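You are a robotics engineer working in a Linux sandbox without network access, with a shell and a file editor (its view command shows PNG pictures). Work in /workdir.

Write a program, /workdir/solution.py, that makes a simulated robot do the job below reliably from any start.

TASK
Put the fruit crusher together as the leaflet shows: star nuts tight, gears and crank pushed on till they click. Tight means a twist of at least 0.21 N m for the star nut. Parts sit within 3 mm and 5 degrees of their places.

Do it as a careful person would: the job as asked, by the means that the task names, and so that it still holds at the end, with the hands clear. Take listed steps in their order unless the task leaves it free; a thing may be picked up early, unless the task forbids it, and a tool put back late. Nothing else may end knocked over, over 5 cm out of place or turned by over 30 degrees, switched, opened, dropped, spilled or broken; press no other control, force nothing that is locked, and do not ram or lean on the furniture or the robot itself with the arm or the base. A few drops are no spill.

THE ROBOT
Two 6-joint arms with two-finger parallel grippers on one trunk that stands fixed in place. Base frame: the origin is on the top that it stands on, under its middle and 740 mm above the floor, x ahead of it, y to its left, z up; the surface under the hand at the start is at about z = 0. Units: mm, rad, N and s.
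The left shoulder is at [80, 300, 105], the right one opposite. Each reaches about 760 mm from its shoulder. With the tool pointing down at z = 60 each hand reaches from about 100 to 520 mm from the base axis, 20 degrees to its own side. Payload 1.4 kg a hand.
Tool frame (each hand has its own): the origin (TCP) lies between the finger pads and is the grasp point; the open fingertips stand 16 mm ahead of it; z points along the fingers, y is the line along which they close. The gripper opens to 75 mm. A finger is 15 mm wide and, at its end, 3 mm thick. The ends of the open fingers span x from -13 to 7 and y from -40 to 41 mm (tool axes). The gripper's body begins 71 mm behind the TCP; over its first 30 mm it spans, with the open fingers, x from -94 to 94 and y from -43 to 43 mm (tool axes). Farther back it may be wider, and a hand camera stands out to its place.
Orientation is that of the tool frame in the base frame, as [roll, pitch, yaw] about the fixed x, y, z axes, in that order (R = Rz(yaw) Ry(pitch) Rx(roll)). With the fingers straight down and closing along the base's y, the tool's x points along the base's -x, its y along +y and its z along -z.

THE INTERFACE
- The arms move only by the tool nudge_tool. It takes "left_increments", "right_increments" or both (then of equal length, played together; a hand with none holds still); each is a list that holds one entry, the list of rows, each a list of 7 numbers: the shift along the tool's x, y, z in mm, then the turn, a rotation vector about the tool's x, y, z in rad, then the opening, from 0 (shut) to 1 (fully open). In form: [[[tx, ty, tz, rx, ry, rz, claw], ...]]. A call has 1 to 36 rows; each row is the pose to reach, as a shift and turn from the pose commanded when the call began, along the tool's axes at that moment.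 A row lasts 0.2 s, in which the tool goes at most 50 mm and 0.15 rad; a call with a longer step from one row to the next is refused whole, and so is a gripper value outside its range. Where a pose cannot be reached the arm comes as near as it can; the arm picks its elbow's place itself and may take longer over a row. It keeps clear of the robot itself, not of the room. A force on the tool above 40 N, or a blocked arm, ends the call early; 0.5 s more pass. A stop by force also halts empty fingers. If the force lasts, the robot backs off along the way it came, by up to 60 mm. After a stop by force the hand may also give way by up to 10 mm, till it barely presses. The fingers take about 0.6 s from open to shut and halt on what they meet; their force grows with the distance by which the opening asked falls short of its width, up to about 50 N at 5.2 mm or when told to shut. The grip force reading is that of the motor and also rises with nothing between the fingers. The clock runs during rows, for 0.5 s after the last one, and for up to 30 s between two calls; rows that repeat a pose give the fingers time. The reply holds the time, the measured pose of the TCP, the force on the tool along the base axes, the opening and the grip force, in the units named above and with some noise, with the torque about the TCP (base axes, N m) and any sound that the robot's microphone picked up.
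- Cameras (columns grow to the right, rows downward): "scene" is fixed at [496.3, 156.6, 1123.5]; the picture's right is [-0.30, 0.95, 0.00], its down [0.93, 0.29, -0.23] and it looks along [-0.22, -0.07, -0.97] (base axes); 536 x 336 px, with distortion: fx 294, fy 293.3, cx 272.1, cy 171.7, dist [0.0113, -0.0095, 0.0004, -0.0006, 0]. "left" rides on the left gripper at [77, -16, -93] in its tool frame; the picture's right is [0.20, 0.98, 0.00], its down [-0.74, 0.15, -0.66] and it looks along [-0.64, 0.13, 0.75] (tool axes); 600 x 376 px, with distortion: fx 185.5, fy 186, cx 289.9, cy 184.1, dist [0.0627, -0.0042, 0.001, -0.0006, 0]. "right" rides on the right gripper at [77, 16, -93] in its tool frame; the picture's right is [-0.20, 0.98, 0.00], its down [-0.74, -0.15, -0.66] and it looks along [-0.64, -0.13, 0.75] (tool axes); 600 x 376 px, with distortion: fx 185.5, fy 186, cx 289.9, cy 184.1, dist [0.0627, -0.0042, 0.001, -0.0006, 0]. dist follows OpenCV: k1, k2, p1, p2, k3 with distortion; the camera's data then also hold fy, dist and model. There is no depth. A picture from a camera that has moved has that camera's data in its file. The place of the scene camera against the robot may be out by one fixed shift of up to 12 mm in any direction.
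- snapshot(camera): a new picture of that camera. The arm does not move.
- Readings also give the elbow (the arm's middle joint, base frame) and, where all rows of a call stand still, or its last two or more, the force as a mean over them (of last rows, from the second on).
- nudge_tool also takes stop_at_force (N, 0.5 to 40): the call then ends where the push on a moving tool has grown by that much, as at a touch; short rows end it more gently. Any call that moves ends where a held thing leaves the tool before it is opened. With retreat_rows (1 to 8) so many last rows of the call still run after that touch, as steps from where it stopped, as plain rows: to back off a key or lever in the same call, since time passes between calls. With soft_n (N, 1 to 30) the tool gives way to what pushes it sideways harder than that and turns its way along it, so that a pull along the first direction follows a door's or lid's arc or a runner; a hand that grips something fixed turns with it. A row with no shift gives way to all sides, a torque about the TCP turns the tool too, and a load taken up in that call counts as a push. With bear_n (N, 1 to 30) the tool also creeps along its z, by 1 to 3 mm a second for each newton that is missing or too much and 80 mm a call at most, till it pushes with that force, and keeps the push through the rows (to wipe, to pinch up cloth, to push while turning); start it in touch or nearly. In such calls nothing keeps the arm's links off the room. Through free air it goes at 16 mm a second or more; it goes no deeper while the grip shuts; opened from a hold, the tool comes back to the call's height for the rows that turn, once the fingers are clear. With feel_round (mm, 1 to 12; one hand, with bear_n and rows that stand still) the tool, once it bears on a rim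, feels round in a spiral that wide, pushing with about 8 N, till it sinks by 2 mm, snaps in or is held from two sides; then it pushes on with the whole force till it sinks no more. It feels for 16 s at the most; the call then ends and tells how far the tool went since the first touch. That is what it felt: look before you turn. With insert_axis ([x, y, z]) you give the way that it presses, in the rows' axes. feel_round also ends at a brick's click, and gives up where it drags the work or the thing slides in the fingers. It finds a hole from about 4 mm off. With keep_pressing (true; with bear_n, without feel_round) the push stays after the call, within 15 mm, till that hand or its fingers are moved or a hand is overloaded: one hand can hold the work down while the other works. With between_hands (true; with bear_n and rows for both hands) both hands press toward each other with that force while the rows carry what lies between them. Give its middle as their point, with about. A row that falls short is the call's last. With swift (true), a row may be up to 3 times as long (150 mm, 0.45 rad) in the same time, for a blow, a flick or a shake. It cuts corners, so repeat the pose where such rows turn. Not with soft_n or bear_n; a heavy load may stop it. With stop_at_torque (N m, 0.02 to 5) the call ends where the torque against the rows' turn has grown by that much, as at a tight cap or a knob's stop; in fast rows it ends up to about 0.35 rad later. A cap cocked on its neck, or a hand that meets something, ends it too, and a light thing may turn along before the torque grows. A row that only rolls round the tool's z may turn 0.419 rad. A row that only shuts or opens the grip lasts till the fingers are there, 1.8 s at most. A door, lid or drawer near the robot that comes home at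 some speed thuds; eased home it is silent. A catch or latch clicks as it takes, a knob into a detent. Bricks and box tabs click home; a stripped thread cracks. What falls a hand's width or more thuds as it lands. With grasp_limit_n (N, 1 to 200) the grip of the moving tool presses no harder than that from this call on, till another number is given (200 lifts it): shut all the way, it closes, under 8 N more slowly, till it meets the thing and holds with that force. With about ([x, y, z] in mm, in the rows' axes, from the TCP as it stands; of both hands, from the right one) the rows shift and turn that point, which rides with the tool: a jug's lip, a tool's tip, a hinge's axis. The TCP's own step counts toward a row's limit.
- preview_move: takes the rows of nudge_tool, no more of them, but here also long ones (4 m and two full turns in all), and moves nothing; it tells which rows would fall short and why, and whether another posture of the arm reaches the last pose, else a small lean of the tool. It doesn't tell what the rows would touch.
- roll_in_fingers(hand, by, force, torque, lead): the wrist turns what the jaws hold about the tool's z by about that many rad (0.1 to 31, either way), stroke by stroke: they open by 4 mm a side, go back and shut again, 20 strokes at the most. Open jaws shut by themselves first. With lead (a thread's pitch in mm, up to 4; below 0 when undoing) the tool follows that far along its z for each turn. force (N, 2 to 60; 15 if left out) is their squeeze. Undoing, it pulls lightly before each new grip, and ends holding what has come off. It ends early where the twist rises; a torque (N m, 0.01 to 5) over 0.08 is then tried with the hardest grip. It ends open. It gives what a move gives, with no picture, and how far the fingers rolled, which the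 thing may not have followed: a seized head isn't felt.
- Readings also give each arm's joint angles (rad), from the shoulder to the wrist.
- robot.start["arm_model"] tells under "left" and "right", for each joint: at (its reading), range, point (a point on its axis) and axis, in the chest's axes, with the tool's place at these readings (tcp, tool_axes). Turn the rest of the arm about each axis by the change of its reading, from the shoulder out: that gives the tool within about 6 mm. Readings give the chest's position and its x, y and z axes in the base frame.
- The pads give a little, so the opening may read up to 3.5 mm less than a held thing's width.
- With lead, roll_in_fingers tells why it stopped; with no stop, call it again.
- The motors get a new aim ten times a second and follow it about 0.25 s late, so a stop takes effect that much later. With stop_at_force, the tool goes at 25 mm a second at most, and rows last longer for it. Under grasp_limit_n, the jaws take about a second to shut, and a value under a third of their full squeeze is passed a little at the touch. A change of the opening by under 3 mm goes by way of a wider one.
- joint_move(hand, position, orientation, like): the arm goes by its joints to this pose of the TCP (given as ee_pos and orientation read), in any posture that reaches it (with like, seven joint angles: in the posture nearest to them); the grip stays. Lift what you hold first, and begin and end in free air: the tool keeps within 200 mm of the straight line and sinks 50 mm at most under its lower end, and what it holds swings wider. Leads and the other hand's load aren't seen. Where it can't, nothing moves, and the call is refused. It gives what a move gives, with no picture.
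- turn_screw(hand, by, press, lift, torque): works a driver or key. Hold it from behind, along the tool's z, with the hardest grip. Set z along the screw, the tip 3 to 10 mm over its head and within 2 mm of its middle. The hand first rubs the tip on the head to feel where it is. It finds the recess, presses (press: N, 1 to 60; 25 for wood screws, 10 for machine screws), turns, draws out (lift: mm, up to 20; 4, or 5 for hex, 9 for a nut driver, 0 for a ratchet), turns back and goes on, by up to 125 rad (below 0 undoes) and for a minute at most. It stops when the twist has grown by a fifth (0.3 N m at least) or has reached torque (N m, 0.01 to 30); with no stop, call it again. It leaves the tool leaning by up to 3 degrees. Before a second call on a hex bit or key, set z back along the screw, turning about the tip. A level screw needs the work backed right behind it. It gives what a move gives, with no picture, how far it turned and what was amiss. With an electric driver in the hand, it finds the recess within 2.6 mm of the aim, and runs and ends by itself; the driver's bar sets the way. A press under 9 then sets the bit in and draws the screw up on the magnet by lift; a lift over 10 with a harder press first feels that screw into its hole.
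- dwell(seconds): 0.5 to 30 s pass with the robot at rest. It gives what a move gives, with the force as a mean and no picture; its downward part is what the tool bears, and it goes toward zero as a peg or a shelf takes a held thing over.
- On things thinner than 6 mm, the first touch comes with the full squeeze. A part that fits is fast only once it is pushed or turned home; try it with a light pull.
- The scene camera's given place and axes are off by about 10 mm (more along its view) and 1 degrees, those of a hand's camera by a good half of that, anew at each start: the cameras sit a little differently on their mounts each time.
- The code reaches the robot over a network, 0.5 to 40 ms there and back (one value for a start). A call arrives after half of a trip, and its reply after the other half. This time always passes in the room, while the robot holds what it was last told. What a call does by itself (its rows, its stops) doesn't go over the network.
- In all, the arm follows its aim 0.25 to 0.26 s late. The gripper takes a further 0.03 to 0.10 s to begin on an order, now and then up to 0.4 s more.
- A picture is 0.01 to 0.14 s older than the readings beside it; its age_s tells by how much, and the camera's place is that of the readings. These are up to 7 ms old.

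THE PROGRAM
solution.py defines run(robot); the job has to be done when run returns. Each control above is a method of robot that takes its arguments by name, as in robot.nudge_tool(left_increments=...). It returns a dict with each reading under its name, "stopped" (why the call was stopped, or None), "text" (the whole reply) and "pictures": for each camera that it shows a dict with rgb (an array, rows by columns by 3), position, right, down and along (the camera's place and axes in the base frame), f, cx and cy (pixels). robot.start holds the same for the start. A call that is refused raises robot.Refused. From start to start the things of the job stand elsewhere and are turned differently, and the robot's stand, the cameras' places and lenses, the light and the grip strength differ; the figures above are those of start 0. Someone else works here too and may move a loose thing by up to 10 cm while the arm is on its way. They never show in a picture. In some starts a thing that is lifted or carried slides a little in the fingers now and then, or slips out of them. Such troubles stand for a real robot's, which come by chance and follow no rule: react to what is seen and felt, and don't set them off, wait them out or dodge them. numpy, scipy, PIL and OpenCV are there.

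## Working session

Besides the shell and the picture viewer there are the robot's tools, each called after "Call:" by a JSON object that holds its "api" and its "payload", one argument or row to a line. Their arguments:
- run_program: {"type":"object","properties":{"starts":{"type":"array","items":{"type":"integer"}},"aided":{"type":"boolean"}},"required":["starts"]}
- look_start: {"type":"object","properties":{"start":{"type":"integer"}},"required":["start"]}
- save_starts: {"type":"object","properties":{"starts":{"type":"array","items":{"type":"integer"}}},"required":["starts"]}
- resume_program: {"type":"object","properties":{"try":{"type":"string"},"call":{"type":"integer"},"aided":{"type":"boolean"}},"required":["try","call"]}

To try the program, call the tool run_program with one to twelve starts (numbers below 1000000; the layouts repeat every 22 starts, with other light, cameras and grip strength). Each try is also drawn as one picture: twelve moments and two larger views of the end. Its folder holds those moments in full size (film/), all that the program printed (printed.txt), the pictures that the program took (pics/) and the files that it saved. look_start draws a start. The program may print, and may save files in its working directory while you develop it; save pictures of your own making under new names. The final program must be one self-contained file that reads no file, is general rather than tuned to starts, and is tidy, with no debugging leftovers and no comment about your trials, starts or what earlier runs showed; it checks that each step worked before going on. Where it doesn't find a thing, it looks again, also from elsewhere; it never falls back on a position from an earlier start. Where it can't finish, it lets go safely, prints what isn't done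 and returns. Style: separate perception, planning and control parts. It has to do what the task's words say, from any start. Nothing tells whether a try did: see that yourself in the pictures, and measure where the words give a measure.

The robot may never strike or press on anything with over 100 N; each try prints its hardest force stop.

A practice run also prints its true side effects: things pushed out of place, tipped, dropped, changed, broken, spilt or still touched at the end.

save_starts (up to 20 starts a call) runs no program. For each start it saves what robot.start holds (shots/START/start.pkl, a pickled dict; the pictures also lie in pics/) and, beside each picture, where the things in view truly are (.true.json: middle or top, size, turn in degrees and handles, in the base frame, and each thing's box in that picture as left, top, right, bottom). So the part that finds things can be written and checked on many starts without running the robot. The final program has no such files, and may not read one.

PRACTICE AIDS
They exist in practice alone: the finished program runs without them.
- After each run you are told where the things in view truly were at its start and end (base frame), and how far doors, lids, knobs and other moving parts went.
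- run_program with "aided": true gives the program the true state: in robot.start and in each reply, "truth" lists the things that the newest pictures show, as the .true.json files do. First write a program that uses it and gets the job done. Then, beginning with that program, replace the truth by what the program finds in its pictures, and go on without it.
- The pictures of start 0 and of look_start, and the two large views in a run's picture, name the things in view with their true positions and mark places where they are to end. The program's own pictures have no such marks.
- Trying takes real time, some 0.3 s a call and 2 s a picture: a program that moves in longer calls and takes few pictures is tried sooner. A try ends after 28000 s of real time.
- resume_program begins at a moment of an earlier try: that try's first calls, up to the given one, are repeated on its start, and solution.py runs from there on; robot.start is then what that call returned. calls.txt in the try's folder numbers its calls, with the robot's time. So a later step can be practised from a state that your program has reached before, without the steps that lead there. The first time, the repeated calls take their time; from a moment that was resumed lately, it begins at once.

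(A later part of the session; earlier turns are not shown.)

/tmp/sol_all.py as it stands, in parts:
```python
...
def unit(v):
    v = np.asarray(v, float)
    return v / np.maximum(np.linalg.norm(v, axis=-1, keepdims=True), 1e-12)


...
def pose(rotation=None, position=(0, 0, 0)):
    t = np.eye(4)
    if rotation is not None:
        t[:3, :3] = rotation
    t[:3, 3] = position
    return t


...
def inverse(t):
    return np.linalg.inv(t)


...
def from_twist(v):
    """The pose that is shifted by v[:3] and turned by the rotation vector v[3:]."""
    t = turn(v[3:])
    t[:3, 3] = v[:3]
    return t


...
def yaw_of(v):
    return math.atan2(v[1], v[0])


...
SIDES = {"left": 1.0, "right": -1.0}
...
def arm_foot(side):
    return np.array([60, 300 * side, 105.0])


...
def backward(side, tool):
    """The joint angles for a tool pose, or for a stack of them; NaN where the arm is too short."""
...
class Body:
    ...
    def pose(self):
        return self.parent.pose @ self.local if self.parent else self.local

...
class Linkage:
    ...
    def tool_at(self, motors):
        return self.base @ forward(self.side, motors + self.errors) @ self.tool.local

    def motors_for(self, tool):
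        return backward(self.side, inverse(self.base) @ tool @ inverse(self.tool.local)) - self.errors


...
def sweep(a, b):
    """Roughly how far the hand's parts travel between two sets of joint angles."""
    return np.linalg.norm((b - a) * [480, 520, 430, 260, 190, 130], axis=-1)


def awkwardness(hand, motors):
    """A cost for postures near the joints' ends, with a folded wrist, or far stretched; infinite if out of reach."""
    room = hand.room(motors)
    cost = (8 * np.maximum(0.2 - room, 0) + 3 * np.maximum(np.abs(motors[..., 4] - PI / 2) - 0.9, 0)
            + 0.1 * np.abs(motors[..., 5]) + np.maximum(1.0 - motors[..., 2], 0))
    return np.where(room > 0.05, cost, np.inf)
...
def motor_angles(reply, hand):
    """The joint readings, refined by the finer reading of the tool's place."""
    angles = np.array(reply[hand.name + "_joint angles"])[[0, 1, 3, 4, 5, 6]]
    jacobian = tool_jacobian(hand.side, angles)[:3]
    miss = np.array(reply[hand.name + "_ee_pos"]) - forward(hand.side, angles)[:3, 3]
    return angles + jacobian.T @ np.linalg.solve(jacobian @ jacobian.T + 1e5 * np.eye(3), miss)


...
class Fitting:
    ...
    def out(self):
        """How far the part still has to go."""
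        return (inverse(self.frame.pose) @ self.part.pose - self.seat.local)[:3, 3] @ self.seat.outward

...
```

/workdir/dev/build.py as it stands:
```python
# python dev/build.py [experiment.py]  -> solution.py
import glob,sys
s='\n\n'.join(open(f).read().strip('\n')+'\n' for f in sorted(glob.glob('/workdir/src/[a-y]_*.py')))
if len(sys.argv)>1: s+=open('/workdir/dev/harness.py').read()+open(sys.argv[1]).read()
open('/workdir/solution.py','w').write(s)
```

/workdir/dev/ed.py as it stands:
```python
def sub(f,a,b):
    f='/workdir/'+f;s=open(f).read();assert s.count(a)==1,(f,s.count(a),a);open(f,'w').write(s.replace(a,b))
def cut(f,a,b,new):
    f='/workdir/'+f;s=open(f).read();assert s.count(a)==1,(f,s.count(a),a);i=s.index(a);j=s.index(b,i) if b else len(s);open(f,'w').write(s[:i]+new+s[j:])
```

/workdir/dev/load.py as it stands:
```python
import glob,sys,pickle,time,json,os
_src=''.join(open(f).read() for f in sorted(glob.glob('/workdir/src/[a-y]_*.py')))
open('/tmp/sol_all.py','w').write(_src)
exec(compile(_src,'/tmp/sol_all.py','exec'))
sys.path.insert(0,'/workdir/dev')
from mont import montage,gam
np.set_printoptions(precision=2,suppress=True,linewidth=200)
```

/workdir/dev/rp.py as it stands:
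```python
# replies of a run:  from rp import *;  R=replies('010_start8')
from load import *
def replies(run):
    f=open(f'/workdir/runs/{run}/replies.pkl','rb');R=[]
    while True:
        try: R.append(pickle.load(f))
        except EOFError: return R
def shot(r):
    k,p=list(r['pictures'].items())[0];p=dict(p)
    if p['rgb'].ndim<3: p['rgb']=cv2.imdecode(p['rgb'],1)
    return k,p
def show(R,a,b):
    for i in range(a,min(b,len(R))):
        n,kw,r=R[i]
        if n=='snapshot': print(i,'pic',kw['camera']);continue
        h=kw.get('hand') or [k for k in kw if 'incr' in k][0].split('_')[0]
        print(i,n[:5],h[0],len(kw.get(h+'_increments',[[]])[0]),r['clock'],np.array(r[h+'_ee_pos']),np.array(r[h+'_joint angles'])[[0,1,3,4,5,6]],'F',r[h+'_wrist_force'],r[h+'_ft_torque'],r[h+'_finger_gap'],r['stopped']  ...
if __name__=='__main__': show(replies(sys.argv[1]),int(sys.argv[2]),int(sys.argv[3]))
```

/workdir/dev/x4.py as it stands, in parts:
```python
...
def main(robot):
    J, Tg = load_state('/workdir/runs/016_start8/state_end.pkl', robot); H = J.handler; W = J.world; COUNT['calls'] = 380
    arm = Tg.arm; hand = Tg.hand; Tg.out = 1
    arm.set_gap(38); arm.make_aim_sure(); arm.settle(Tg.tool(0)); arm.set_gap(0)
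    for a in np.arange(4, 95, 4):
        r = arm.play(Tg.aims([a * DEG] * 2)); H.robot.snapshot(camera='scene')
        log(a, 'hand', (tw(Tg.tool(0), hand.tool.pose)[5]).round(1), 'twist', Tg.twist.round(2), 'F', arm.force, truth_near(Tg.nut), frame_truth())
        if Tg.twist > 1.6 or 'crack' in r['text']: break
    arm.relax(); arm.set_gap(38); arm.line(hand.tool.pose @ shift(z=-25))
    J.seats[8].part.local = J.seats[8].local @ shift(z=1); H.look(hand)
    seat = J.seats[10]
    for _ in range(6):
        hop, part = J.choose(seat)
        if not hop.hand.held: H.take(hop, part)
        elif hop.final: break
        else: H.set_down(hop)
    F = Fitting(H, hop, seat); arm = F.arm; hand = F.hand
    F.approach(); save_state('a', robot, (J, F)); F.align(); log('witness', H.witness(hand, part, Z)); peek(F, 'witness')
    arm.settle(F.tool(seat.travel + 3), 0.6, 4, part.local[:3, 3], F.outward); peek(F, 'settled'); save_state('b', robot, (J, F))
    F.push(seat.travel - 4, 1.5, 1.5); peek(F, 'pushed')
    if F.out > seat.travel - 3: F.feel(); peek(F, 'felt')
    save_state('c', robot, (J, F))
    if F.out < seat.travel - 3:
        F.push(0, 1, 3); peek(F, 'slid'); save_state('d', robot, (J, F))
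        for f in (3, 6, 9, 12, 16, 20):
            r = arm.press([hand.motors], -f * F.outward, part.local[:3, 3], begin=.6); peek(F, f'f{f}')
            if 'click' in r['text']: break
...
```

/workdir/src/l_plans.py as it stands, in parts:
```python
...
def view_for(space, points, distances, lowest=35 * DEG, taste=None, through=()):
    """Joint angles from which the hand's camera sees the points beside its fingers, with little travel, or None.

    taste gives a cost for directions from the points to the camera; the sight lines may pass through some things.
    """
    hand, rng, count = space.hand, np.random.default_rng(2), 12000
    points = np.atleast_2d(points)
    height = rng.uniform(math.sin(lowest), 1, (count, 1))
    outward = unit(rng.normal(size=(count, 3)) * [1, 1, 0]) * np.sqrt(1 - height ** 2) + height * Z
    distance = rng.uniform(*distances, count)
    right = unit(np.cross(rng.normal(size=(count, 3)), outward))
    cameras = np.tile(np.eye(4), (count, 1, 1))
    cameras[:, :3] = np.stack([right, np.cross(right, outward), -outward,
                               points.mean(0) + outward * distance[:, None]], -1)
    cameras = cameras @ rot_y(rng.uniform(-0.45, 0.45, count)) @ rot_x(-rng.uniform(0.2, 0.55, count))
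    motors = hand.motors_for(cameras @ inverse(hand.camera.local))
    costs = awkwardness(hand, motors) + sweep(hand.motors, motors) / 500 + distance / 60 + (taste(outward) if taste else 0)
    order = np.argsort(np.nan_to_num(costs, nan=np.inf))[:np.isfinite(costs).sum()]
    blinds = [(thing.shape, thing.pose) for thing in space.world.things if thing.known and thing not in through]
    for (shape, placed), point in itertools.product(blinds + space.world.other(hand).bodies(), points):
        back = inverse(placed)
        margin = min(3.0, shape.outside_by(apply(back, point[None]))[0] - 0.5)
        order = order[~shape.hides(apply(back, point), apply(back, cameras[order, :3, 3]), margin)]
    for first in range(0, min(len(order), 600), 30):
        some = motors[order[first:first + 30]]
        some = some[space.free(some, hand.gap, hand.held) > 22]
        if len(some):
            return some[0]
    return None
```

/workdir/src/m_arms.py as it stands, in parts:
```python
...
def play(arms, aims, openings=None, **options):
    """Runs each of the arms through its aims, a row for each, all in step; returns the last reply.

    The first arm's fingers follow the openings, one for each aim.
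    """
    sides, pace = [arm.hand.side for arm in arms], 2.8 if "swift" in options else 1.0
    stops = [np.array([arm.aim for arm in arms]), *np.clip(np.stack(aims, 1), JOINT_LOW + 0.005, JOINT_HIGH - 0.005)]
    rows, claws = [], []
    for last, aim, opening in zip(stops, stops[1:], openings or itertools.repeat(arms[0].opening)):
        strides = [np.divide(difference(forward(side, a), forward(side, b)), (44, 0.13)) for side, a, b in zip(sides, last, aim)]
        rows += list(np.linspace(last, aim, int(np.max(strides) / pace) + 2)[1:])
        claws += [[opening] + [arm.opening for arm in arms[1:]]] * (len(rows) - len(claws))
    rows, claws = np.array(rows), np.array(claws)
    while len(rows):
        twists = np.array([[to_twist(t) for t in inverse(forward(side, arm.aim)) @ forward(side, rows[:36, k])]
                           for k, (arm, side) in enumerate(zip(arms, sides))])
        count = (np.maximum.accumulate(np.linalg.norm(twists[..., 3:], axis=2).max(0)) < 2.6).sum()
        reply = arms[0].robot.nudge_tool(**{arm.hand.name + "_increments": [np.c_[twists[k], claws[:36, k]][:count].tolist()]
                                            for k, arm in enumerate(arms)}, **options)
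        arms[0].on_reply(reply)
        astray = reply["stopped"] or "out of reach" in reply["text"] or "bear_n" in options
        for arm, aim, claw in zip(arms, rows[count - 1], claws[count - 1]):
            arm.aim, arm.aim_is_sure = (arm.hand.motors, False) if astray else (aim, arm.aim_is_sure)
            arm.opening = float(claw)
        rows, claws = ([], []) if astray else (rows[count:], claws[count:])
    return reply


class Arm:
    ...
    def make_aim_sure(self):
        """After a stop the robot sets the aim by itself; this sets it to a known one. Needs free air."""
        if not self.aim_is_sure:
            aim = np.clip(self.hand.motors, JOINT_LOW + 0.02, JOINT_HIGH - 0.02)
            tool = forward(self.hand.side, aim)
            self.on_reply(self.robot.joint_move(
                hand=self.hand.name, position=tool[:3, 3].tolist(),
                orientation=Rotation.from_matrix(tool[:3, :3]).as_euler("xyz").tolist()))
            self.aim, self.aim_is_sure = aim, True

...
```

```bash
cd /workdir/dev; export OMP_NUM_THREADS=1 OPENBLAS_NUM_THREADS=1
python - <<'E'
from ed import *
cut('src/l_plans.py',"    hand, rng, count = space.hand","    order = np.argsort",'''    hand, rng, count = space.hand, np.random.default_rng(2), 12000
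    points = np.atleast_2d(points)
    swing = -hand.side * yaw_of(points.mean(0) - arm_foot(hand.side))
    postures = rng.uniform([swing - 0.5, 0, 0, 0.9, 0.4, -2], [swing + 0.5, 0, 0, 3.3, 2.75, 2], (count, 6))
    cameras = hand.tool_at(postures) @ hand.camera.local
    rays = np.c_[rng.uniform(-0.55, 0.55, count), rng.uniform(-0.6, -0.15, count), np.ones(count)]
    outward, distance = -unit(np.einsum("nij,nj->ni", cameras[:, :3, :3], rays)), rng.uniform(*distances, count)
    cameras[:, :3, 3] = points.mean(0) + outward * distance[:, None]
    motors = hand.motors_for(cameras @ inverse(hand.camera.local))
    costs = awkwardness(hand, motors) + sweep(hand.motors, motors) / 500 + distance / 60 + (taste(outward) if taste else 0)
    costs[outward[:, 2] < math.sin(lowest)] = np.inf
''')
E
python w1.py | grep -v 'bearing\|dish' | grep 'gear\|nut\|crank'; python build.py x4.py; python mock.py 8
```

```text
-40 tar nut  | l c1.3 z[ 0.4 -0.4 -0.8] own[-0.7  0.6  0.4] view [ 0.1 -0.3  1. ] 229 ang80 [0.3] | r c0.3 z[ 0.3 -0.  -1. ] own[ 0.4 -0.1  0.9] view [-0.3  0.9  0.2] 207 ang88 [0.2]
-40 tar nut  | r c1.4 z[ 0.2  0.1 -1. ] own[-0.7 -0.1  0.7] view [-0.1  1.   0. ] 221 ang88 [0.1]
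-40 te gear  | l c3.6 z[ 0.3 -0.9 -0.4] own[-0.3  0.5  0.8] view [-0.3 -0.1  0.9] 243 ang37 [0.2]
-40 ck gear  | l c4.9 z[ 0.  -0.9 -0.4] own[-0.1  1.  -0.2] view [-0.3 -0.1  0.9] 243 ang107 [0.2]
-40 crank    | l c5.1 z[ 0.2 -0.9 -0.3] own[-0.3  0.6  0.8] view [-0.3 -0.1  0.9] 243 ang42 [0.2]
10 tar nut  | l c1.1 z[ 0.5 -0.3 -0.8] own[-0.9  0.4  0.4] view [-0.2 -0.9  0.3] 247 ang95 [0.2] | r c0.8 z[ 0.1 -0.  -1. ] own[ 0.5 -0.1  0.9] view [-0.2  0.9  0.3] 234 ang88 [0.2]
10 tar nut  | l c2.6 z[ 0.4 -0.  -0.9] own[-0.8 -0.1  0.6] view [-0.1 -1.   0.1] 237 ang74 [0.1] | r c3.0 z[-0.2  0.6 -0.8] own[ 0.1 -0.9  0.4] view [0.1 0.4 0.9] 184 ang94 [0.1]
10 te gear  | l c2.4 z[ 0.  -0.9 -0.4] own[0.1 0.6 0.8] view [-0.8 -0.1  0.6] 271 ang70 [0.1]
10 ck gear  | l c3.3 z[-0.3 -0.9 -0.3] own[0.6 0.6 0.5] view [-0.3 -0.1  1. ] 261 ang78 [0.1]
10 crank    | l c4.3 z[ 0.  -0.9 -0.4] own[0.1 0.6 0.8] view [-0.8 -0.1  0.6] 271 ang70 [0.2]
60 tar nut  | l c1.0 z[ 0.5 -0.1 -0.9] own[-0.9  0.1  0.5] view [-0.1 -1.   0.3] 247 ang82 [0.3] | r c1.4 z[ 0.2  0.6 -0.8] own[-0.4 -0.9  0.4] view [-0.2  0.5  0.9] 247 ang90 [0.2]
60 tar nut  | l c1.5 z[ 0.3 -0.  -1. ] own[-0.7 -0.1  0.7] view [-0.  -1.   0.1] 237 ang78 [0.1] | r c3.2 z[-0.2  0.6 -0.8] own[ 0.1 -0.9  0.4] view [0.  0.5 0.9] 184 ang95 [0.1]
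60 te gear  | l c2.3 z[-0.1 -0.9 -0.4] own[0.3 0.6 0.7] view [-0.6 -0.1  0.8] 273 ang70 [0.2]
60 ck gear  | l c2.8 z[-0.2 -0.9 -0.3] own[0.5 0.6 0.6] view [-0.7 -0.1  0.7] 249 ang90 [0.2]
60 crank    | l c4.1 z[-0.1 -0.9 -0.4] own[0.3 0.6 0.7] view [-0.6 -0.1  0.8] 273 ang69 [0.2]
110 tar nut  | l c1.0 z[ 0.5 -0.  -0.9] own[-0.9 -0.1  0.5] view [ 0.4 -0.9  0.3] 217 ang96 [0.2] | r c1.1 z[ 0.4  0.6 -0.7] own[-0.6 -0.8  0.3] view [-0.3  0.8  0.4] 220 ang110 [0.3]
110 tar nut  | l c1.3 z[ 0.3 -0.  -1. ] own[-0.7 -0.1  0.7] view [-0.2 -1.   0.1] 215 ang74 [0.1]
110 te gear  | l c2.4 z[ 0.1 -0.9 -0.4] own[-0.1  0.6  0.8] view [-0.6 -0.1  0.8] 273 ang52 [0.1]
110 ck gear  | l c3.0 z[ 0.  -0.9 -0.4] own[0.1 0.6 0.8] view [-0.6  0.   0.8] 295 ang56 [0.1]
110 crank    | l c4.3 z[ 0.1 -0.9 -0.4] own[-0.1  0.6  0.8] view [-0.6 -0.1  0.8] 273 ang50 [0.1]
main:2496 TypeError Handler.witness() missing 1 required positional argument: 'taste'
clock 50 cpu 1 {'calls': 449, 'pics': 29}
```

```bash
cd /workdir/dev; export OMP_NUM_THREADS=1 OPENBLAS_NUM_THREADS=1
sed -i "s/H.witness(hand, part, Z)/H.witness(hand, part, [part.pose[:3, 3] - 4 * F.outward], lambda d: 4 * (d @ unit(hand.camera.pose[:3, 3] - part.middle)) ** 2)/" x4.py; python build.py x4.py; python mock.py 8
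```

```text
clock 67 cpu 2 {'calls': 470, 'pics': 40}
```

Call:
{"api": "resume_program", "payload": {
  "try": "016_start8",
  "call": 380,
  "aided": true
}}

```text
start 8: the program ran to its end; ended at 781 s after 94 calls; force stops 0; side effects: crusher drive gear is still touched; picture: runs/017_start8/film.png
truly, at the start (base frame, mm): pulp dish middle [250.0, -140.0, 30.0], turned 90.0 degrees; bearing middle [511.0, -234.0, 17.0], turned -153.0 degrees; bearing middle [432.0, 34.0, 29.0], turned -42.0 degrees; bearing middle [525.0, -306.0, 17.0], turned -5.0 degrees; bearing middle [473.0, -315.0, 29.0], turned 145.0 degrees; long-shafted roller middle [214.0, 209.0, 32.0], turned 0.0 degrees; short-shafted roller middle [299.0, 200.0, 32.0], turned 0.0 degrees; hopper middle [265.0, -321.0, 46.0], turned 76.0 degrees; white gear middle [420.0, 245.0, 22.0], turned -125.0 degrees; black gear middle [492.0, 275.0, 22.0], turned -64.0 degrees; crank middle [405.0, 322.0, 38.0], turned -9.0 degrees; star nut middle [295.0, 401.0, 24.0], turned -44.0 degrees; star nut middle [205.0, 430.0, 24.0], turned -154.0 degrees; crusher board middle [330.0, 20.0, 13.0], turned 90.0 degrees; crusher frame middle [290.0, 10.0, 70.0], turned 90.0 degrees; pink straining cloth middle [399.0, 729.0, 13.0], its own corners [[316.0, 848.0, 1.0], [301.0, 629.0, 2.0], [470.0, 603.0, 2.0], [475.0, 837.0, 1.0]], 37% lying open
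truly, at the end (base frame, mm): bearing middle [269.0, 67.0, 99.0], turned -91.0 degrees; bearing middle [312.0, 66.0, 99.0], turned 89.0 degrees; long-shafted roller middle [311.0, 28.0, 95.0], turned 0.0 degrees; short-shafted roller middle [269.0, 21.0, 95.0], turned -1.0 degrees; hopper middle [291.0, 12.0, 151.0], turned 89.0 degrees; white gear middle [312.0, 86.0, 95.0], turned 0.0 degrees; black gear middle [492.0, 275.0, 22.0], turned -64.0 degrees; crank middle [405.0, 322.0, 38.0], turned -9.0 degrees; star nut middle [195.0, 12.0, 131.0], turned -165.0 degrees; star nut middle [205.0, 430.0, 24.0], turned -155.0 degrees; crusher frame middle [290.0, 11.0, 70.0], turned 89.0 degrees; crusher board middle [330.0, 20.0, 13.0], turned 90.0 degrees; fruit crusher leaflet middle [-187.0, 20.0, 233.0], turned 90.0 degrees
clock 781 cpu 6 {'calls': 474, 'pics': 40}
```

```bash
cd /workdir; cat runs/017_start8/log.txt | grep -v 'hopper e' | cut -c1-260
```

```text
 704.5    settle 1.1 in 2
 706.6 4 hand 0.3 twist 0.54 F [ 2.1 -5.9  3.1] (array([-95.,   0., 119.]), -158.0, 0) [([290.0, 11.0], 90.0)]
 707.5 8 hand 1.1 twist 0.99 F [ 1.7 -5.6  2.8] (array([-95.,   1., 119.]), -158.0, 0) [([290.0, 11.0], 90.0)]
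 708.5 12 hand 4.7 twist 1.02 F [ 0.8 -4.7  2.6] (array([-95.,   1., 119.]), -158.0, 0) [([290.0, 11.0], 90.0)]
 709.5 16 hand 8.5 twist 1.14 F [ 1.9 -5.   3.2] (array([-95.,   1., 119.]), -159.0, 0) [([290.0, 11.0], 90.0)]
 710.5 20 hand 11.8 twist 1.17 F [ 0.5 -4.9  1.4] (array([-95.,   1., 119.]), -159.0, 0) [([290.0, 11.0], 90.0)]
 711.5 24 hand 16.6 twist 1.07 F [ 1.2 -4.6  2. ] (array([-95.,   1., 119.]), -159.0, 0) [([290.0, 11.0], 90.0)]
 712.5 28 hand 20.9 twist 1.01 F [ 1.1 -5.1  1.3] (array([-95.,   1., 119.]), -160.0, 0) [([290.0, 11.0], 90.0)]
 713.5 32 hand 25.0 twist 1.08 F [ 1.2 -6.3  3. ] (array([-95.,   1., 119.]), -160.0, 0) [([290.0, 11.0], 89.0)]
 714.5 36 hand 28.7 twist 1.07 F [ 2.2 -6.4  2.1] (array([-95.,   1., 119.]), -160.0, 0) [([290.0, 11.0], 89.0)]
 715.5 40 hand 32.5 twist 1.18 F [ 1.1 -5.4  2.3] (array([-95.,   1., 119.]), -161.0, 0) [([290.0, 11.0], 89.0)]
 716.5 44 hand 37.2 twist 1.07 F [ 1.4 -5.7  2.4] (array([-95.,   1., 119.]), -161.0, 0) [([290.0, 11.0], 89.0)]
 717.5 48 hand 42.3 twist 0.93 F [ 1.  -5.   3.2] (array([-95.,   1., 119.]), -161.0, 0) [([290.0, 11.0], 89.0)]
 718.5 52 hand 45.5 twist 0.99 F [-0.8 -2.3  0. ] (array([-95.,   1., 119.]), -162.0, 0) [([290.0, 11.0], 89.0)]
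 719.5 56 hand 48.7 twist 1.17 F [ 0.2 -5.2  2.9] (array([-95.,   1., 119.]), -162.0, 0) [([290.0, 11.0], 89.0)]
 720.5 60 hand 53.2 twist 1.07 F [ 0.  -5.4  2.4] (array([-95.,   1., 119.]), -162.0, 0) [([290.0, 11.0], 89.0)]
 721.5 64 hand 57.8 twist 1.02 F [ 0.5 -4.5  2.3] (array([-95.,   1., 119.]), -163.0, 0) [([290.0, 11.0], 89.0)]
 722.4 68 hand 61.7 twist 0.96 F [ 2.1 -4.8  2.1] (array([-95.,   1., 119.]), -163.0, 0) [([290.0, 11.0], 89.0)]
 723.4 72 hand 65.6 twist 1.07 F [-0.9 -3.2  0.9] (array([-95.,   1., 119.]), -163.0, 0) [([290.0, 11.0], 89.0)]
 724.4 76 hand 69.1 twist 1.1 F [ 0.8 -5.2  2.5] (array([-95.,   1., 119.]), -163.0, 0) [([290.0, 11.0], 89.0)]
 725.4 80 hand 73.6 twist 1.01 F [ 0.3 -3.6  1. ] (array([-95.,   1., 119.]), -164.0, 0) [([290.0, 11.0], 89.0)]
 726.4 84 hand 78.2 twist 0.97 F [ 0.4 -5.8  3.3] (array([-95.,   1., 119.]), -164.0, 0) [([290.0, 11.0], 89.0)]
 727.4 88 hand 82.2 twist 0.96 F [-0.9 -4.7  1.9] (array([-95.,   1., 119.]), -164.0, 0) [([290.0, 11.0], 89.0)]
 728.4 92 hand 85.8 twist 1.19 F [-2.8 -3.   2. ] (array([-95.,   1., 119.]), -165.0, 0) [([290.0, 11.0], 89.0)]
 731.8 == white gear left lies [420. 245.  22.] grip [ 0.   0.4 -0.9] [ 0.  -3.7 26.5] final [311.9 104.5  97.7] [ 0.  -0.9 -0.4] 6.8
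 740.7    p25 frame e0.74 t0.86 sh0.04 len217 d [-1.2 -0.1 -0.1] [-0.1 -0.1 -0.2]  
 740.7    p25 gear e0.79 t0.83 sh0.81 len251 d [-0.6  2.5  0.1] [-0. -0. -1.]  
 740.7    settle 2.2 in 0
 742.3    p26 gear e0.73 t0.79 sh0.80 len270 d [ 0.2 -0.5  0.2] [-0.  -0.2 -1.4]  
 743.8    settle 0.9 in 0
 746.4    p27 frame e0.79 t0.79 sh0.02 len133 d [-0.4 -0.2  0.3] [-0.1 -0.1 -0.1]  
 746.4    p27 gear e0.64 t0.07 sh0.81 len303 d [-0.9 -0.5  1.1] [-0.9 -1.7 -0.2]  
 746.4  took gap 19.9 inhand [ 0.6 -0.2 -0.4  1.6 -0.7 -0.1] (array([129., 234.,  38.]), -125.0, 1)
 746.4 == white gear left held [418.  246.8  50.6] grip [-0.   0.4 -0.9] [-0.2 -2.7 27. ] final [311.7 105.   96.7] [-0.  -0.9 -0.4] 6.6
 754.1    p28 frame e0.84 t0.94 sh0.24 len600 d [-2.3  0.9  2. ] [-0.  -0.1 -0.4]  
 754.1    p28 gear e0.67 t0.31 sh0.83 len305 d [-0.3 -0.2  0.5] [-1.8 -0.3 -0.2]  
 754.1 STATE a call 446
 755.7    p29 frame e0.81 t0.92 sh0.17 len435 d [ 0.5 -0.2 -0.2] [ 0.2 -0.2 -0. ]  
 755.7    p29 gear e0.68 t0.35 sh0.82 len304 d [-0.1  0.2  0.4] [-0.4 -0.3 -0.2]  
 755.7  look [ 0.2 45.8 -1.4] [-0.4  0.1  0.2] F [ 2.7  3.  -2. ] gap 19.5 (array([ 23., 124.,  80.]), 0.0, 90)
 758.8    settle 0.5 in 3
 758.8  align [-0.4 43.9 -0.1] [-0.  -0.2  0.1] F [ 2.6  3.5 -1.7] gap 19.5 (array([ 23., 124.,  80.]), 0.0, 90)
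 764.2    p30 frame e0.80 t0.32 sh0.08 len255 d [-0.1  0.1 -0.3] [ 0.2 -0.  -0.4]  
 764.2    p30 gear e0.81 t0.30 sh0.89 len154 d [-0.3  0.4 -0.3] [ 0.1 -0.1 -0.1]  
 764.2 witness True
 764.2    p31 frame e0.80 t0.33 sh0.08 len252 d [ 0.2 -0.7  0.2] [-0.  -0.1 -0.1]  
 764.2    p31 gear e0.83 t0.28 sh0.90 len174 d [-0.2  0.1 -0.4] [ 0.2 -0.  -0.1]  
 764.2 witness [-0.6 44.3 -0.5] [ 0.1 -0.2 -0.1] F [ 3.1  2.7 -1.7] gap 19.5 (array([ 22., 121.,  81.]), -1.0, 90) T [-0.06, -0.05, 0.02] [([290.0, 11.0], 89.0)]
 767.5    settle 0.6 in 3
 767.5    p32 frame e0.81 t0.33 sh0.08 len252 d [ 0.1 -0.6  0.2] [-0.1 -0.1 -0.1]  
 767.5    p32 gear e0.80 t0.25 sh0.91 len176 d [-0.1 -0.  -0.1] [-0.   0.  -0.3]  
 767.5 settled [ 0.4 43.7 -0.3] [0.1 0.1 0. ] F [ 3.   3.4 -2. ] gap 19.5 (array([ 23., 121.,  82.]), 0.0, 90) T [0.04, -0.04, 0.02] [([290.0, 11.0], 89.0)]
 767.5 STATE b call 458
 769.6  push 35.0 1.5 1.5 [-0.2 35.2  0.8] [-0.  -0.6 -0.2] F [ 3.2  3.9 -0.3] gap 19.5 (array([ 23., 121.,  82.]), 0.0, 90)
 769.6    p33 frame e0.77 t0.34 sh0.08 len253 d [-0.  -0.5  0. ] [-0.  -0.  -0.2]  
 769.6    p33 gear e0.70 t0.27 sh0.91 len176 d [-0.2  0.1 -0.2] [ 0.  -0.1 -0.1]  
 769.6 pushed [-0.2 35.3  0.8] [-0.1 -0.6 -0.2] F [ 3.2  3.9 -0.3] gap 19.5 (array([ 22., 112.,  83.]), -1.0, 90) T [0.08, 0.0, -0.03] [([290.0, 11.0], 89.0)]
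 769.6 STATE c call 460
 773.0  push 0 1 3 [-0.3 -0.5  1.5] [-0.2 -0.6 -0.1] F [-0.4  0.7 -1.9] gap 19.5 (array([ 22., 112.,  83.]), -1.0, 90)
 773.0    p34 frame e0.71 t0.28 sh0.06 len205 d [-0.1 -0.1 -0. ] [ 0.1 -0.  -0.1]  
 773.0    p34 gear e0.56 t0.31 sh0.65 len176 d [0.1 0.3 0. ] [-0.   0.   0.1]  
 773.0 slid [-0.2 -0.3  1.5] [-0.3 -0.6  0. ] F [-0.4  0.7 -1.9] gap 19.5 (array([22., 77., 83.]), -1.0, 90) T [-0.06, -0.04, 0.03] [([290.0, 11.0], 89.0)]
 773.0 STATE d call 462
 774.1    p35 frame e0.68 t0.27 sh0.06 len205 d [-0.  -0.2  0. ] [ 0.  -0.  -0.1]  
 774.1    p35 gear e0.60 t0.35 sh0.67 len179 d [0.1 0.3 0.1] [ 0.  -0.1 -0. ]  
 774.1 f3 [-0.1 -1.3  2.1] [-0.2 -0.8  0. ] F [ 4.1  3.5 -2.3] gap 19.5 (array([22., 76., 83.]), 0.0, 90) T [-0.08, 0.01, -0.06] [([290.0, 11.0], 89.0)]
 775.3    #465 nudge_tool: None heard: snap
 775.3    p36 frame e0.66 t0.24 sh0.06 len210 d [-0.  -0.2  0. ] [ 0. -0. -0.]  
 775.3    p36 gear e0.65 t0.36 sh0.67 len177 d [ 0.1  0.6 -0.3] [ 0.1 -0.   0.1]  
 775.3 f6 [ 0.7 -2.4  2.1] [ 0.1 -1.2  0.1] F [ 5.1  6.4 -3.3] gap 19.5 (array([22., 75., 83.]), -1.0, 90) T [-0.07, 0.03, 0.02] [([290.0, 11.0], 89.0)]
 776.5    p37 frame e0.68 t0.21 sh0.06 len212 d [-0.  -0.1  0. ] [ 0.  0. -0.]  
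 776.5    p37 gear e0.65 t0.36 sh0.66 len176 d [ 0.1  0.5 -0.2] [ 0.  -0.   0.1]  
 776.5 f9 [ 0.7 -2.5  1.9] [ 0.1 -1.1  0.2] F [ 3.6  7.2 -3.1] gap 19.5 (array([22., 75., 83.]), -1.0, 90) T [-0.12, -0.04, -0.06] [([290.0, 11.0], 89.0)]
 777.8    p38 frame e0.69 t0.20 sh0.06 len211 d [-0.  -0.2  0.1] [ 0. -0. -0.]  
 777.8    p38 gear e0.64 t0.33 sh0.63 len166 d [ 0.2  0.6 -0.2] [-0.  -0.1  0. ]  
 777.8 f12 [ 0.5 -2.8  1.8] [ 0.1 -1.3  0.3] F [ 4.7 11.3 -3.3] gap 19.5 (array([22., 75., 83.]), 0.0, 90) T [-0.13, 0.05, -0.19] [([290.0, 11.0], 89.0)]
 779.2    p39 frame e0.67 t0.22 sh0.06 len211 d [-0.  -0.3  0.1] [-0. -0. -0.]  
 779.2    p39 gear e0.61 t0.33 sh0.61 len163 d [ 0.3  0.8 -0.2] [-0.  0.  0.]  
 779.2 f16 [ 1.  -3.1  1.4] [ 0.1 -1.6  0.4] F [ 4.9 13.8 -2.6] gap 19.5 (array([22., 75., 83.]), 0.0, 90) T [-0.01, 0.03, -0.16] [([290.0, 11.0], 89.0)]
 780.9    p40 frame e0.67 t0.22 sh0.06 len209 d [-0.  -0.4  0.1] [-0.  -0.  -0.1]  
 780.9    p40 gear e0.55 t0.33 sh0.60 len161 d [ 0.4  0.7 -0.1] [-0.1  0.  -0. ]  
 780.9 f20 [ 1.  -3.4  1.4] [-0.  -1.7  0.4] F [ 3.1 17.2 -1.4] gap 19.5 (array([22., 75., 83.]), 0.0, 90) T [0.1, 0.1, -0.1] [([290.0, 11.0], 89.0)]
```

```bash
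cd /workdir/dev; export OMP_NUM_THREADS=1 OPENBLAS_NUM_THREADS=1
cat > fr.py <<'E'
from rp import *
def track(run):
    R=replies(run);C={};out=[];q={h:None for h in SIDES}
    class Hd: pass
    for i,(n,kw,r) in enumerate(R):
        if n=='snapshot': continue
        for h,side in SIDES.items():
            H=Hd();H.name=h;H.side=side;m=motor_angles(r,H)
            if n=='joint_move' and kw['hand']==h: C[h]=pose(Rotation.from_euler('xyz',kw['orientation']).as_matrix(),kw['position'])
            if n=='nudge_tool' and h+'_increments' in kw:
                if r['stopped'] or 'bear_n' in kw or 'out of reach' in r['text']: C.pop(h,None)
                elif h in C:
                    rows=np.array(kw[h+'_increments'][0]);A=backward(side,np.array([C[h]]+[C[h]@from_twist(x[:6]) for x in rows]));C[h]=C[h]@from_twist(rows[-1,:6])
                    out.append(dict(i=i,h=h,t=r['clock'],A=A,m0=q[h],m=m,gap=r[h+'_finger_gap'],claw=rows[-1,6],F=np.array(r[h+'_wrist_force']),T=np.array(r[h+'_ft_torque'])))
            q[h]=m
    return out
if __name__=='__main__':
    np.set_printoptions(precision=1,suppress=True,linewidth=200,formatter={'float':lambda x:f'{x:6.1f}'})
    for o in track(sys.argv[1]):
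        if int(sys.argv[2])<=o['i']<int(sys.argv[3]): print(f"{o['i']:4d}",o['h'][0],f"{len(o['A'])-1:2d}",'dA',(o['A'][-1]-o['A'][0]).clip(-.099,.099)*1e3,'dm',(o['m']-o['m0']).clip(-.099,.099)*1e3,'lag',(o['A'][-1]-o['m'])*1e3,int(o['claw']*75))
E
python fr.py 013_start8 118 225
```

```text
 118 r  5 dA [   0.0   10.2   24.2  -33.3  -15.0    0.1] dm [  -0.0    5.9   17.3  -20.7   -5.0    1.0] lag [  -3.0   13.9    8.3  -21.1   -5.1    7.5] 0
 119 r  1 dA [   3.0  -19.4  -10.6   17.1    5.8   -7.5] dm [   0.3   -0.7    0.2    0.0   -0.1    0.0] lag [  -0.3   -4.9   -2.6   -4.0    0.8   -0.0] 0
 120 r  2 dA [  -0.0    0.0   -0.0    0.0    0.0   -0.0] dm [   1.8    0.2   -0.2   -0.3    2.1   -0.0] lag [  -2.1   -5.1   -2.4   -3.7   -1.3   -0.0] 34
 121 r  6 dA [  19.3  -88.2  -29.8   99.0   13.7   18.3] dm [  11.9  -79.3  -21.5   99.0    5.1   14.0] lag [   5.3  -14.1  -10.8   10.9    7.3    4.3] 34
 123 r 20 dA [ -75.8   99.0  -99.0   99.0  -99.0  -99.0] dm [ -64.4   99.0  -99.0   99.0  -99.0  -99.0] lag [  -6.1   12.9   -9.9    8.5  -10.7  -11.0] 33
 125 r  2 dA [  -6.2    2.1    0.0    0.0  -14.0   -8.5] dm [  -6.4    8.9   -9.1    7.9  -17.3  -14.2] lag [  -5.9    6.1   -0.8    0.6   -7.4   -5.3] 33
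 126 r  4 dA [  23.8   13.0   81.0  -94.9   19.0   31.1] dm [  13.6    8.9   68.3  -86.6    3.2   18.1] lag [   4.3   10.2   11.9   -7.7    8.3    7.8] 33
 128 r  4 dA [  13.2    9.1   32.6  -45.3    0.4    7.7] dm [   8.7    6.5   37.8  -47.9    0.1   10.0] lag [   8.8   12.8    6.6   -5.2    8.6    5.4] 33
 129 r  2 dA [   4.1    3.4  -17.9   -0.0    0.0   -0.0] dm [   6.7   10.4   -8.5    2.2    2.1   -2.0] lag [   6.2    5.8   -2.8   -7.4    6.5    7.4] 33
 130 r  2 dA [ -13.4  -27.4   17.2    0.0    0.0    0.0] dm [  -6.1   -3.6    5.5   -3.1   -0.4    2.0] lag [  -1.1  -18.0    8.8   -4.3    6.9    5.4] 33
 131 r  2 dA [  -2.3   -4.5   -0.0   14.0    0.0    0.0] dm [  -0.7  -11.7   10.0    9.8    4.3   -0.1] lag [  -2.7  -10.8   -1.1   -0.1    2.6    5.4] 33
 132 r  2 dA [  -0.0   27.6  -17.2  -13.1  -14.1   -0.0] dm [  -1.3    3.1   -6.9   -9.0   -4.3    0.0] lag [  -1.4   13.7  -11.4   -4.2   -7.2    5.4] 33
 133 r  2 dA [   0.0    0.0    0.0    0.0    0.0    0.0] dm [   1.0   -1.2    0.6   -2.9    0.4    2.0] lag [  -2.4   15.0  -12.0   -1.3   -7.6    3.4] 0
 134 r  4 dA [  -2.3  -48.9  -93.0   99.0   -0.1    2.8] dm [  -3.1  -14.3  -94.0   99.0   -2.4    0.1] lag [  -1.6  -19.6  -11.0    6.8   -5.4    6.2] 0
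 136 r 20 dA [  99.0  -99.0  -32.6   99.0   99.0   99.0] dm [  99.0  -99.0  -49.7   99.0   99.0   99.0] lag [  -0.7    2.7    6.2   -2.5    1.7    1.5] 0
 138 r  5 dA [   8.4  -39.6   99.0  -87.3   15.9  -14.3] dm [   3.4  -21.4   99.0  -84.7    8.8  -10.0] lag [   4.3  -15.5    3.9   -5.1    8.8   -2.8] 0
 140 r  8 dA [   2.0   -4.7   66.9  -57.1   -1.5   -4.4] dm [   0.6  -23.9   55.1  -47.2    1.7    0.1] lag [   5.7    3.7   15.7  -15.0    5.5   -7.3] 0
 148 r 17 dA [ -99.0  -99.0   99.0    4.4  -99.0  -99.0] dm [ -99.0  -99.0   99.0   -5.4  -99.0  -99.0] lag [  -3.5   -5.7    9.4    8.5   -3.7   -4.5] 75
 149 l 19 dA [  99.0   99.0  -99.0   99.0  -99.0   99.0] dm [  99.0   99.0  -99.0   99.0  -99.0   99.0] lag [   1.0   27.2  -30.7   14.8  -16.3    9.1] 33
 151 l  2 dA [   0.0  -45.8   51.1  -27.9  -13.4    5.4] dm [  -0.2   -5.0   33.6  -15.0  -15.7    7.0] lag [   1.2  -13.6  -13.2    1.9  -13.9    7.6] 33
 152 l  2 dA [   3.6   -3.5   -0.0  -11.7   23.3   -0.0] dm [   3.8   -0.8   -0.8   -7.3   11.5    0.1] lag [   1.0  -16.2  -12.4   -2.5   -2.2    7.5] 33
 153 l  3 dA [  12.3   -9.7   99.0  -83.5  -13.7    9.2] dm [  10.9  -11.5   98.6  -85.6   -2.9    1.9] lag [   2.4  -14.4   -6.6   -0.4  -13.0   14.8] 33
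 155 l  3 dA [   5.9   -2.6   47.1  -46.7   -2.3    3.6] dm [   5.9   -1.5   30.7  -36.1    0.3    4.0] lag [   2.4  -15.6    9.8  -11.0  -15.5   14.4] 33
 156 l  2 dA [  -9.0    0.0    0.0   -4.3   -8.1    8.1] dm [  -4.4   -0.3    2.1   -1.7   -9.2    5.0] lag [  -2.2  -15.3    7.7  -13.7  -14.4   17.6] 33
 157 l  2 dA [  -3.3    0.0   -0.0   -2.8    0.0    3.2] dm [  -2.6   -1.8    3.9  -12.3    0.2    3.0] lag [  -2.9  -13.5    3.8   -4.2  -14.6   17.8] 33
 158 l  2 dA [  -0.0   -0.0  -18.0   20.5    0.0   -0.0] dm [   0.7   -1.3    1.3    0.8   -0.1    2.0] lag [  -3.5  -12.2  -15.4   15.5  -14.5   15.7] 33
 159 l  2 dA [  -0.0    0.0    0.0    0.0    0.0   -0.0] dm [   0.7   -0.4    0.3    2.5   -0.3   -0.1] lag [  -4.2  -11.8  -15.7   12.9  -14.3   15.8] 0
 160 l  5 dA [  -0.1   -8.6  -99.0   99.0    2.1   -9.0] dm [  -0.5   -7.4  -99.0   99.0    0.1    0.0] lag [  -3.8  -13.0  -21.3   11.6  -12.2    6.7] 0
 162 l 32 dA [  99.0  -99.0   99.0  -43.8   99.0  -99.0] dm [  99.0  -99.0   99.0  -34.3   99.0  -99.0] lag [   4.0  -11.2  -12.7    2.0    6.8    0.6] 0
 163 l 19 dA [  99.0  -45.7   99.0  -15.9   99.0  -99.0] dm [  99.0  -46.6   99.0  -18.6   99.0  -99.0] lag [   3.3  -10.3  -15.0    4.7   15.8   -4.7] 0
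 165 l  4 dA [   2.9   23.9   65.5  -67.2   12.2   -4.1] dm [   6.2    2.0   63.7  -64.2   13.6   -5.1] lag [   0.0   11.7  -13.2    1.8   14.5   -3.7] 0
 167 l  2 dA [   0.0    4.8   -1.9   -5.1   12.7   16.2] dm [  -0.3    0.5    3.6   -7.1   12.2    5.0] lag [   0.3   15.9  -18.8    3.7   14.9    7.5] 0
 168 l  2 dA [   0.0    4.1   -7.3   -0.0   -0.0    3.7] dm [  -0.2    2.7    0.2   -0.2   -0.0   -0.0] lag [   0.5   17.2  -26.3    4.0   15.0   11.2] 0
 169 l  2 dA [   0.0   -0.0    2.4   -2.3    0.0    3.7] dm [   0.1    3.0   -0.7    0.0    0.1    5.0] lag [   0.4   14.3  -23.2    1.6   14.8    9.9] 0
 170 l  5 dA [   3.6  -30.4   68.3  -45.9  -10.2   -4.5] dm [   4.9   -1.0   44.3  -43.4    3.8    2.1] lag [  -0.9  -15.1    0.8   -0.9    0.8    3.3] 0
 171 l  7 dA [  -8.7    7.4   99.0  -99.0  -22.9  -12.6] dm [  -3.2  -12.5   99.0  -99.0    0.2   -3.1] lag [  -6.4    4.8    1.2    7.9  -22.3   -6.3] 0
 172 l  1 dA [   6.4  -10.0   -3.4   -9.9   26.9    6.2] dm [   2.7   -4.0    5.4   -6.6    3.1    0.1] lag [  -2.7   -1.3   -7.5    4.7    1.5   -0.1] 0
 173 l  2 dA [   0.0    0.0    0.0    0.0    0.0    0.0] dm [  -1.1    0.1    0.1    0.1    0.0    0.0] lag [  -1.6   -1.4   -7.7    4.7    1.5   -0.1] 25
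 174 l  6 dA [  31.4  -27.3  -99.0   99.0    8.2   32.7] dm [  25.2  -20.6  -96.0   99.0    1.5   18.9] lag [   4.6   -8.1  -27.4   13.9    8.2   13.7] 25
 176 l 20 dA [ -99.0  -99.0   99.0  -99.0  -99.0   99.0] dm [ -99.0  -99.0   99.0  -99.0  -99.0   99.0] lag [  -0.2   -8.1    1.7   -2.4  -11.0   23.1] 55
 178 l  2 dA [  32.4   37.9  -22.7   -0.0   -6.1   47.2] dm [  23.6   27.8   -2.4   -1.1   -8.5   47.1] lag [   8.6    1.9  -18.7   -1.3   -8.6   23.1] 55
 179 l  2 dA [  13.8  -19.4    2.0  -16.0   18.9    4.6] dm [   3.0  -10.8   -2.7   -6.0    3.0    2.0] lag [  19.4   -6.7  -14.0  -11.4    7.3   25.7] 55
 180 l  4 dA [  20.9   52.4   94.8  -99.0    5.6    8.8] dm [  26.8   40.8   79.4  -99.0    7.2   11.9] lag [  13.5    4.9    1.4   -6.5    5.7   22.6] 55
 182 l  4 dA [  11.8   25.4   32.5  -55.1    0.8   13.5] dm [  17.4   31.2   28.6  -53.7    3.7   12.1] lag [   7.9   -0.9    5.3   -7.8    2.8   24.0] 55
 183 l  2 dA [   3.3  -24.3  -18.0    0.0  -14.9   17.5] dm [   1.4  -21.2   -2.1   -1.8   -3.5   19.0] lag [   9.9   -4.1  -10.7   -6.0   -8.6   22.5] 55
 184 l  2 dA [   1.0   23.0   -2.6    0.0   -3.1    0.0] dm [  -0.3   13.9    1.5   -2.4   -1.8   -0.1] lag [  11.1    5.0  -14.8   -3.6  -10.0   22.6] 55
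 185 l  2 dA [  -0.0  -23.1   -4.1   13.4    0.0   -0.0] dm [   7.5  -10.8   -1.6    2.2    1.6    6.1] lag [   3.5   -7.3  -17.4    7.6  -11.5   16.5] 55
 186 l  2 dA [   0.0   -0.0    0.0   -0.0    0.0    0.0] dm [  -0.1   -0.0    0.0   -1.9    0.1   -0.0] lag [   3.7   -7.3  -17.4    9.5  -11.6   16.5] 0
 187 l  5 dA [   0.7  -39.9  -99.0   99.0    6.0  -10.2] dm [  -3.7  -37.8  -91.9   99.0    1.7   -6.0] lag [   8.0   -9.3  -27.8    4.4   -7.3   12.3] 0
 189 l 22 dA [  99.0   99.0  -99.0   99.0   36.4   99.0] dm [  99.0   99.0  -99.0   99.0   28.2   99.0] lag [   1.2    7.2  -42.0   13.5    0.9   11.8] 0
 191 l  3 dA [ -10.4  -44.3   99.0  -85.4  -18.8   -0.7] dm [  -4.3  -12.8   76.1  -66.3  -10.9   -0.1] lag [  -4.9  -24.3  -12.3   -5.6   -7.0   11.2] 0
 193 l  2 dA [  -5.6   -5.6    5.8  -15.3   -3.3    4.2] dm [  -3.1   -6.3    5.8  -15.7   -0.9    2.0] lag [  -7.3  -23.6  -12.3   -5.2   -9.4   13.4] 0
 194 l  6 dA [   0.4    2.2   58.4  -37.4    1.5   -4.6] dm [   0.1   -0.3   51.7  -47.1   -6.1    1.0] lag [  -7.1  -21.0   -5.5    4.4   -1.8    7.8] 0
 195 l  8 dA [   0.2    3.4   99.0  -99.0   15.9    0.1] dm [  -0.2   -6.5   99.0  -99.0    4.1   -0.0] lag [  -6.7  -11.1   15.1   -7.5   10.0    8.0] 0
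 196 l  1 dA [   6.7   -0.1  -21.6    5.9   -9.0   -7.9] dm [   1.5    0.5   -1.5    0.2   -0.2    0.1] lag [  -1.5  -11.6   -5.0   -1.8    1.2   -0.0] 0
 197 l  2 dA [  -0.0    0.0    0.0    0.0   -0.0   -0.0] dm [  -0.2   -0.3   -0.1    0.1    0.1   -3.0] lag [  -1.4  -11.4   -4.9   -1.9    1.2    3.0] 48
 198 l  6 dA [ -20.7  -29.8  -99.0   99.0  -12.3  -27.0] dm [ -11.9  -27.2  -85.4   99.0    1.9  -19.0] lag [ -10.2  -14.0  -21.7    7.3  -13.1   -5.0] 48
 200 l 14 dA [ -99.0  -99.0   99.0  -99.0  -52.6  -99.0] dm [ -99.0  -99.0   99.0  -99.0  -58.1  -99.0] lag [  -1.4   -8.1    3.1   -2.5   -7.5    7.2] 55
 202 l  2 dA [   0.0   21.9    0.0   12.1   -3.2   16.4] dm [  -0.1   12.0    1.2    1.3   -2.0   10.0] lag [  -1.4    1.8    1.9    8.3   -8.8   13.5] 55
 203 l  4 dA [  27.4   30.0   69.9  -99.0    2.4   24.8] dm [  21.4   32.2   60.4  -89.9   -0.2   19.0] lag [   4.6   -0.5   11.4  -13.2   -6.1   19.2] 55
 205 l  4 dA [  18.3   19.5   31.2  -54.1   17.0   10.1] dm [  15.4   15.3   33.0  -54.3    7.4   11.9] lag [   7.5    3.8    9.5  -13.1    3.6   17.5] 55
 206 l  2 dA [   2.7  -23.9   -0.0   -6.1    0.0   11.2] dm [   5.4   -8.3    4.7  -11.0    3.8   11.0] lag [   4.9  -11.8    4.8   -8.2   -0.2   17.7] 55
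 207 l  2 dA [   0.0   -0.0    0.0   -0.0    0.0    0.0] dm [  -0.1   -0.0    0.1    0.1    0.0    0.0] lag [   4.9  -11.8    4.7   -8.3   -0.2   17.6] 0
 208 l  5 dA [  -0.4  -41.4  -99.0   99.0    8.4  -11.1] dm [   1.5  -33.0  -85.2   99.0    5.3   -0.1] lag [   3.0  -20.2  -23.6    3.1    2.9    6.6] 0
 210 l 19 dA [  99.0   85.3  -99.0  -99.0   99.0   99.0] dm [  99.0   57.4  -99.0  -99.0   99.0   99.0] lag [   3.3    7.7  -35.4  -20.2   28.2    9.5] 0
 212 l  3 dA [ -12.9   -0.5   78.9  -68.0    5.9   -3.4] dm [  -5.7    1.5   58.4  -68.2    5.0   -0.0] lag [  -3.9    5.7  -14.9  -19.9   29.1    6.1] 0
 214 l  2 dA [  -5.6    3.4    0.0  -13.9    3.9    2.5] dm [  -3.5    5.1    2.3  -13.8    7.2    2.0] lag [  -6.0    3.9  -17.2  -20.0   25.8    6.6] 0
 215 l  2 dA [  -2.1   -0.0    0.0   -2.9  -22.1    0.0] dm [  -2.0   -0.3    1.5   -3.2   -6.9   -0.0] lag [  -6.1    4.2  -18.7  -19.7   10.7    6.7] 0
 216 l  2 dA [  -0.0   -0.0    0.0   -0.0    0.0   -0.0] dm [  -0.1    0.0   -0.0   -0.1    0.0   -0.0] lag [  -5.9    4.2  -18.7  -19.6   10.6    6.7] 0
 217 l  5 dA [   1.6    2.5   55.7  -29.4   -8.9   -2.3] dm [   0.2   -0.1   50.2  -57.8  -16.1   -2.0] lag [  -4.6    6.7  -13.2    8.7   17.8    6.4] 0
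 218 l  6 dA [   0.4    9.1   83.3  -99.0   21.9   -1.5] dm [  -1.5    4.2   79.4  -99.0   15.8   10.1] lag [  -2.7   11.6   -9.3    3.1   23.9   -5.2] 0
 219 l  1 dA [   2.7  -22.1    1.2  -18.4   -9.8    0.5] dm [  -0.1   -1.8    1.9   -3.2    0.0   -0.0] lag [   0.1   -8.6  -10.0  -12.1   14.1   -4.7] 0
 220 l  2 dA [   0.0    0.0    0.0    0.0    0.0    0.0] dm [   1.7   -4.9   -0.4   -2.3   -1.9   -7.1] lag [  -1.6   -3.7   -9.7   -9.8   16.0    2.4] 48
 221 l  6 dA [  46.9  -83.0  -48.7   99.0   11.4   42.0] dm [  42.5  -83.8  -31.6   99.0   17.8   28.1] lag [   2.9   -2.9  -26.8   10.2    9.6   16.3] 48
 223 l 36 dA [ -99.0  -99.0  -99.0   99.0  -99.0   99.0] dm [ -99.0  -99.0  -99.0   99.0  -99.0   99.0] lag [  -8.9   -5.5  -17.9   22.1   -9.5   15.4] 75
 224 r  9 dA [ -99.0   99.0   99.0  -99.0  -99.0  -99.0] dm [ -99.0   99.0   99.0  -99.0  -99.0  -99.0] lag [  -6.5    9.1   -0.3   -3.6  -11.3   -8.0] 18
```

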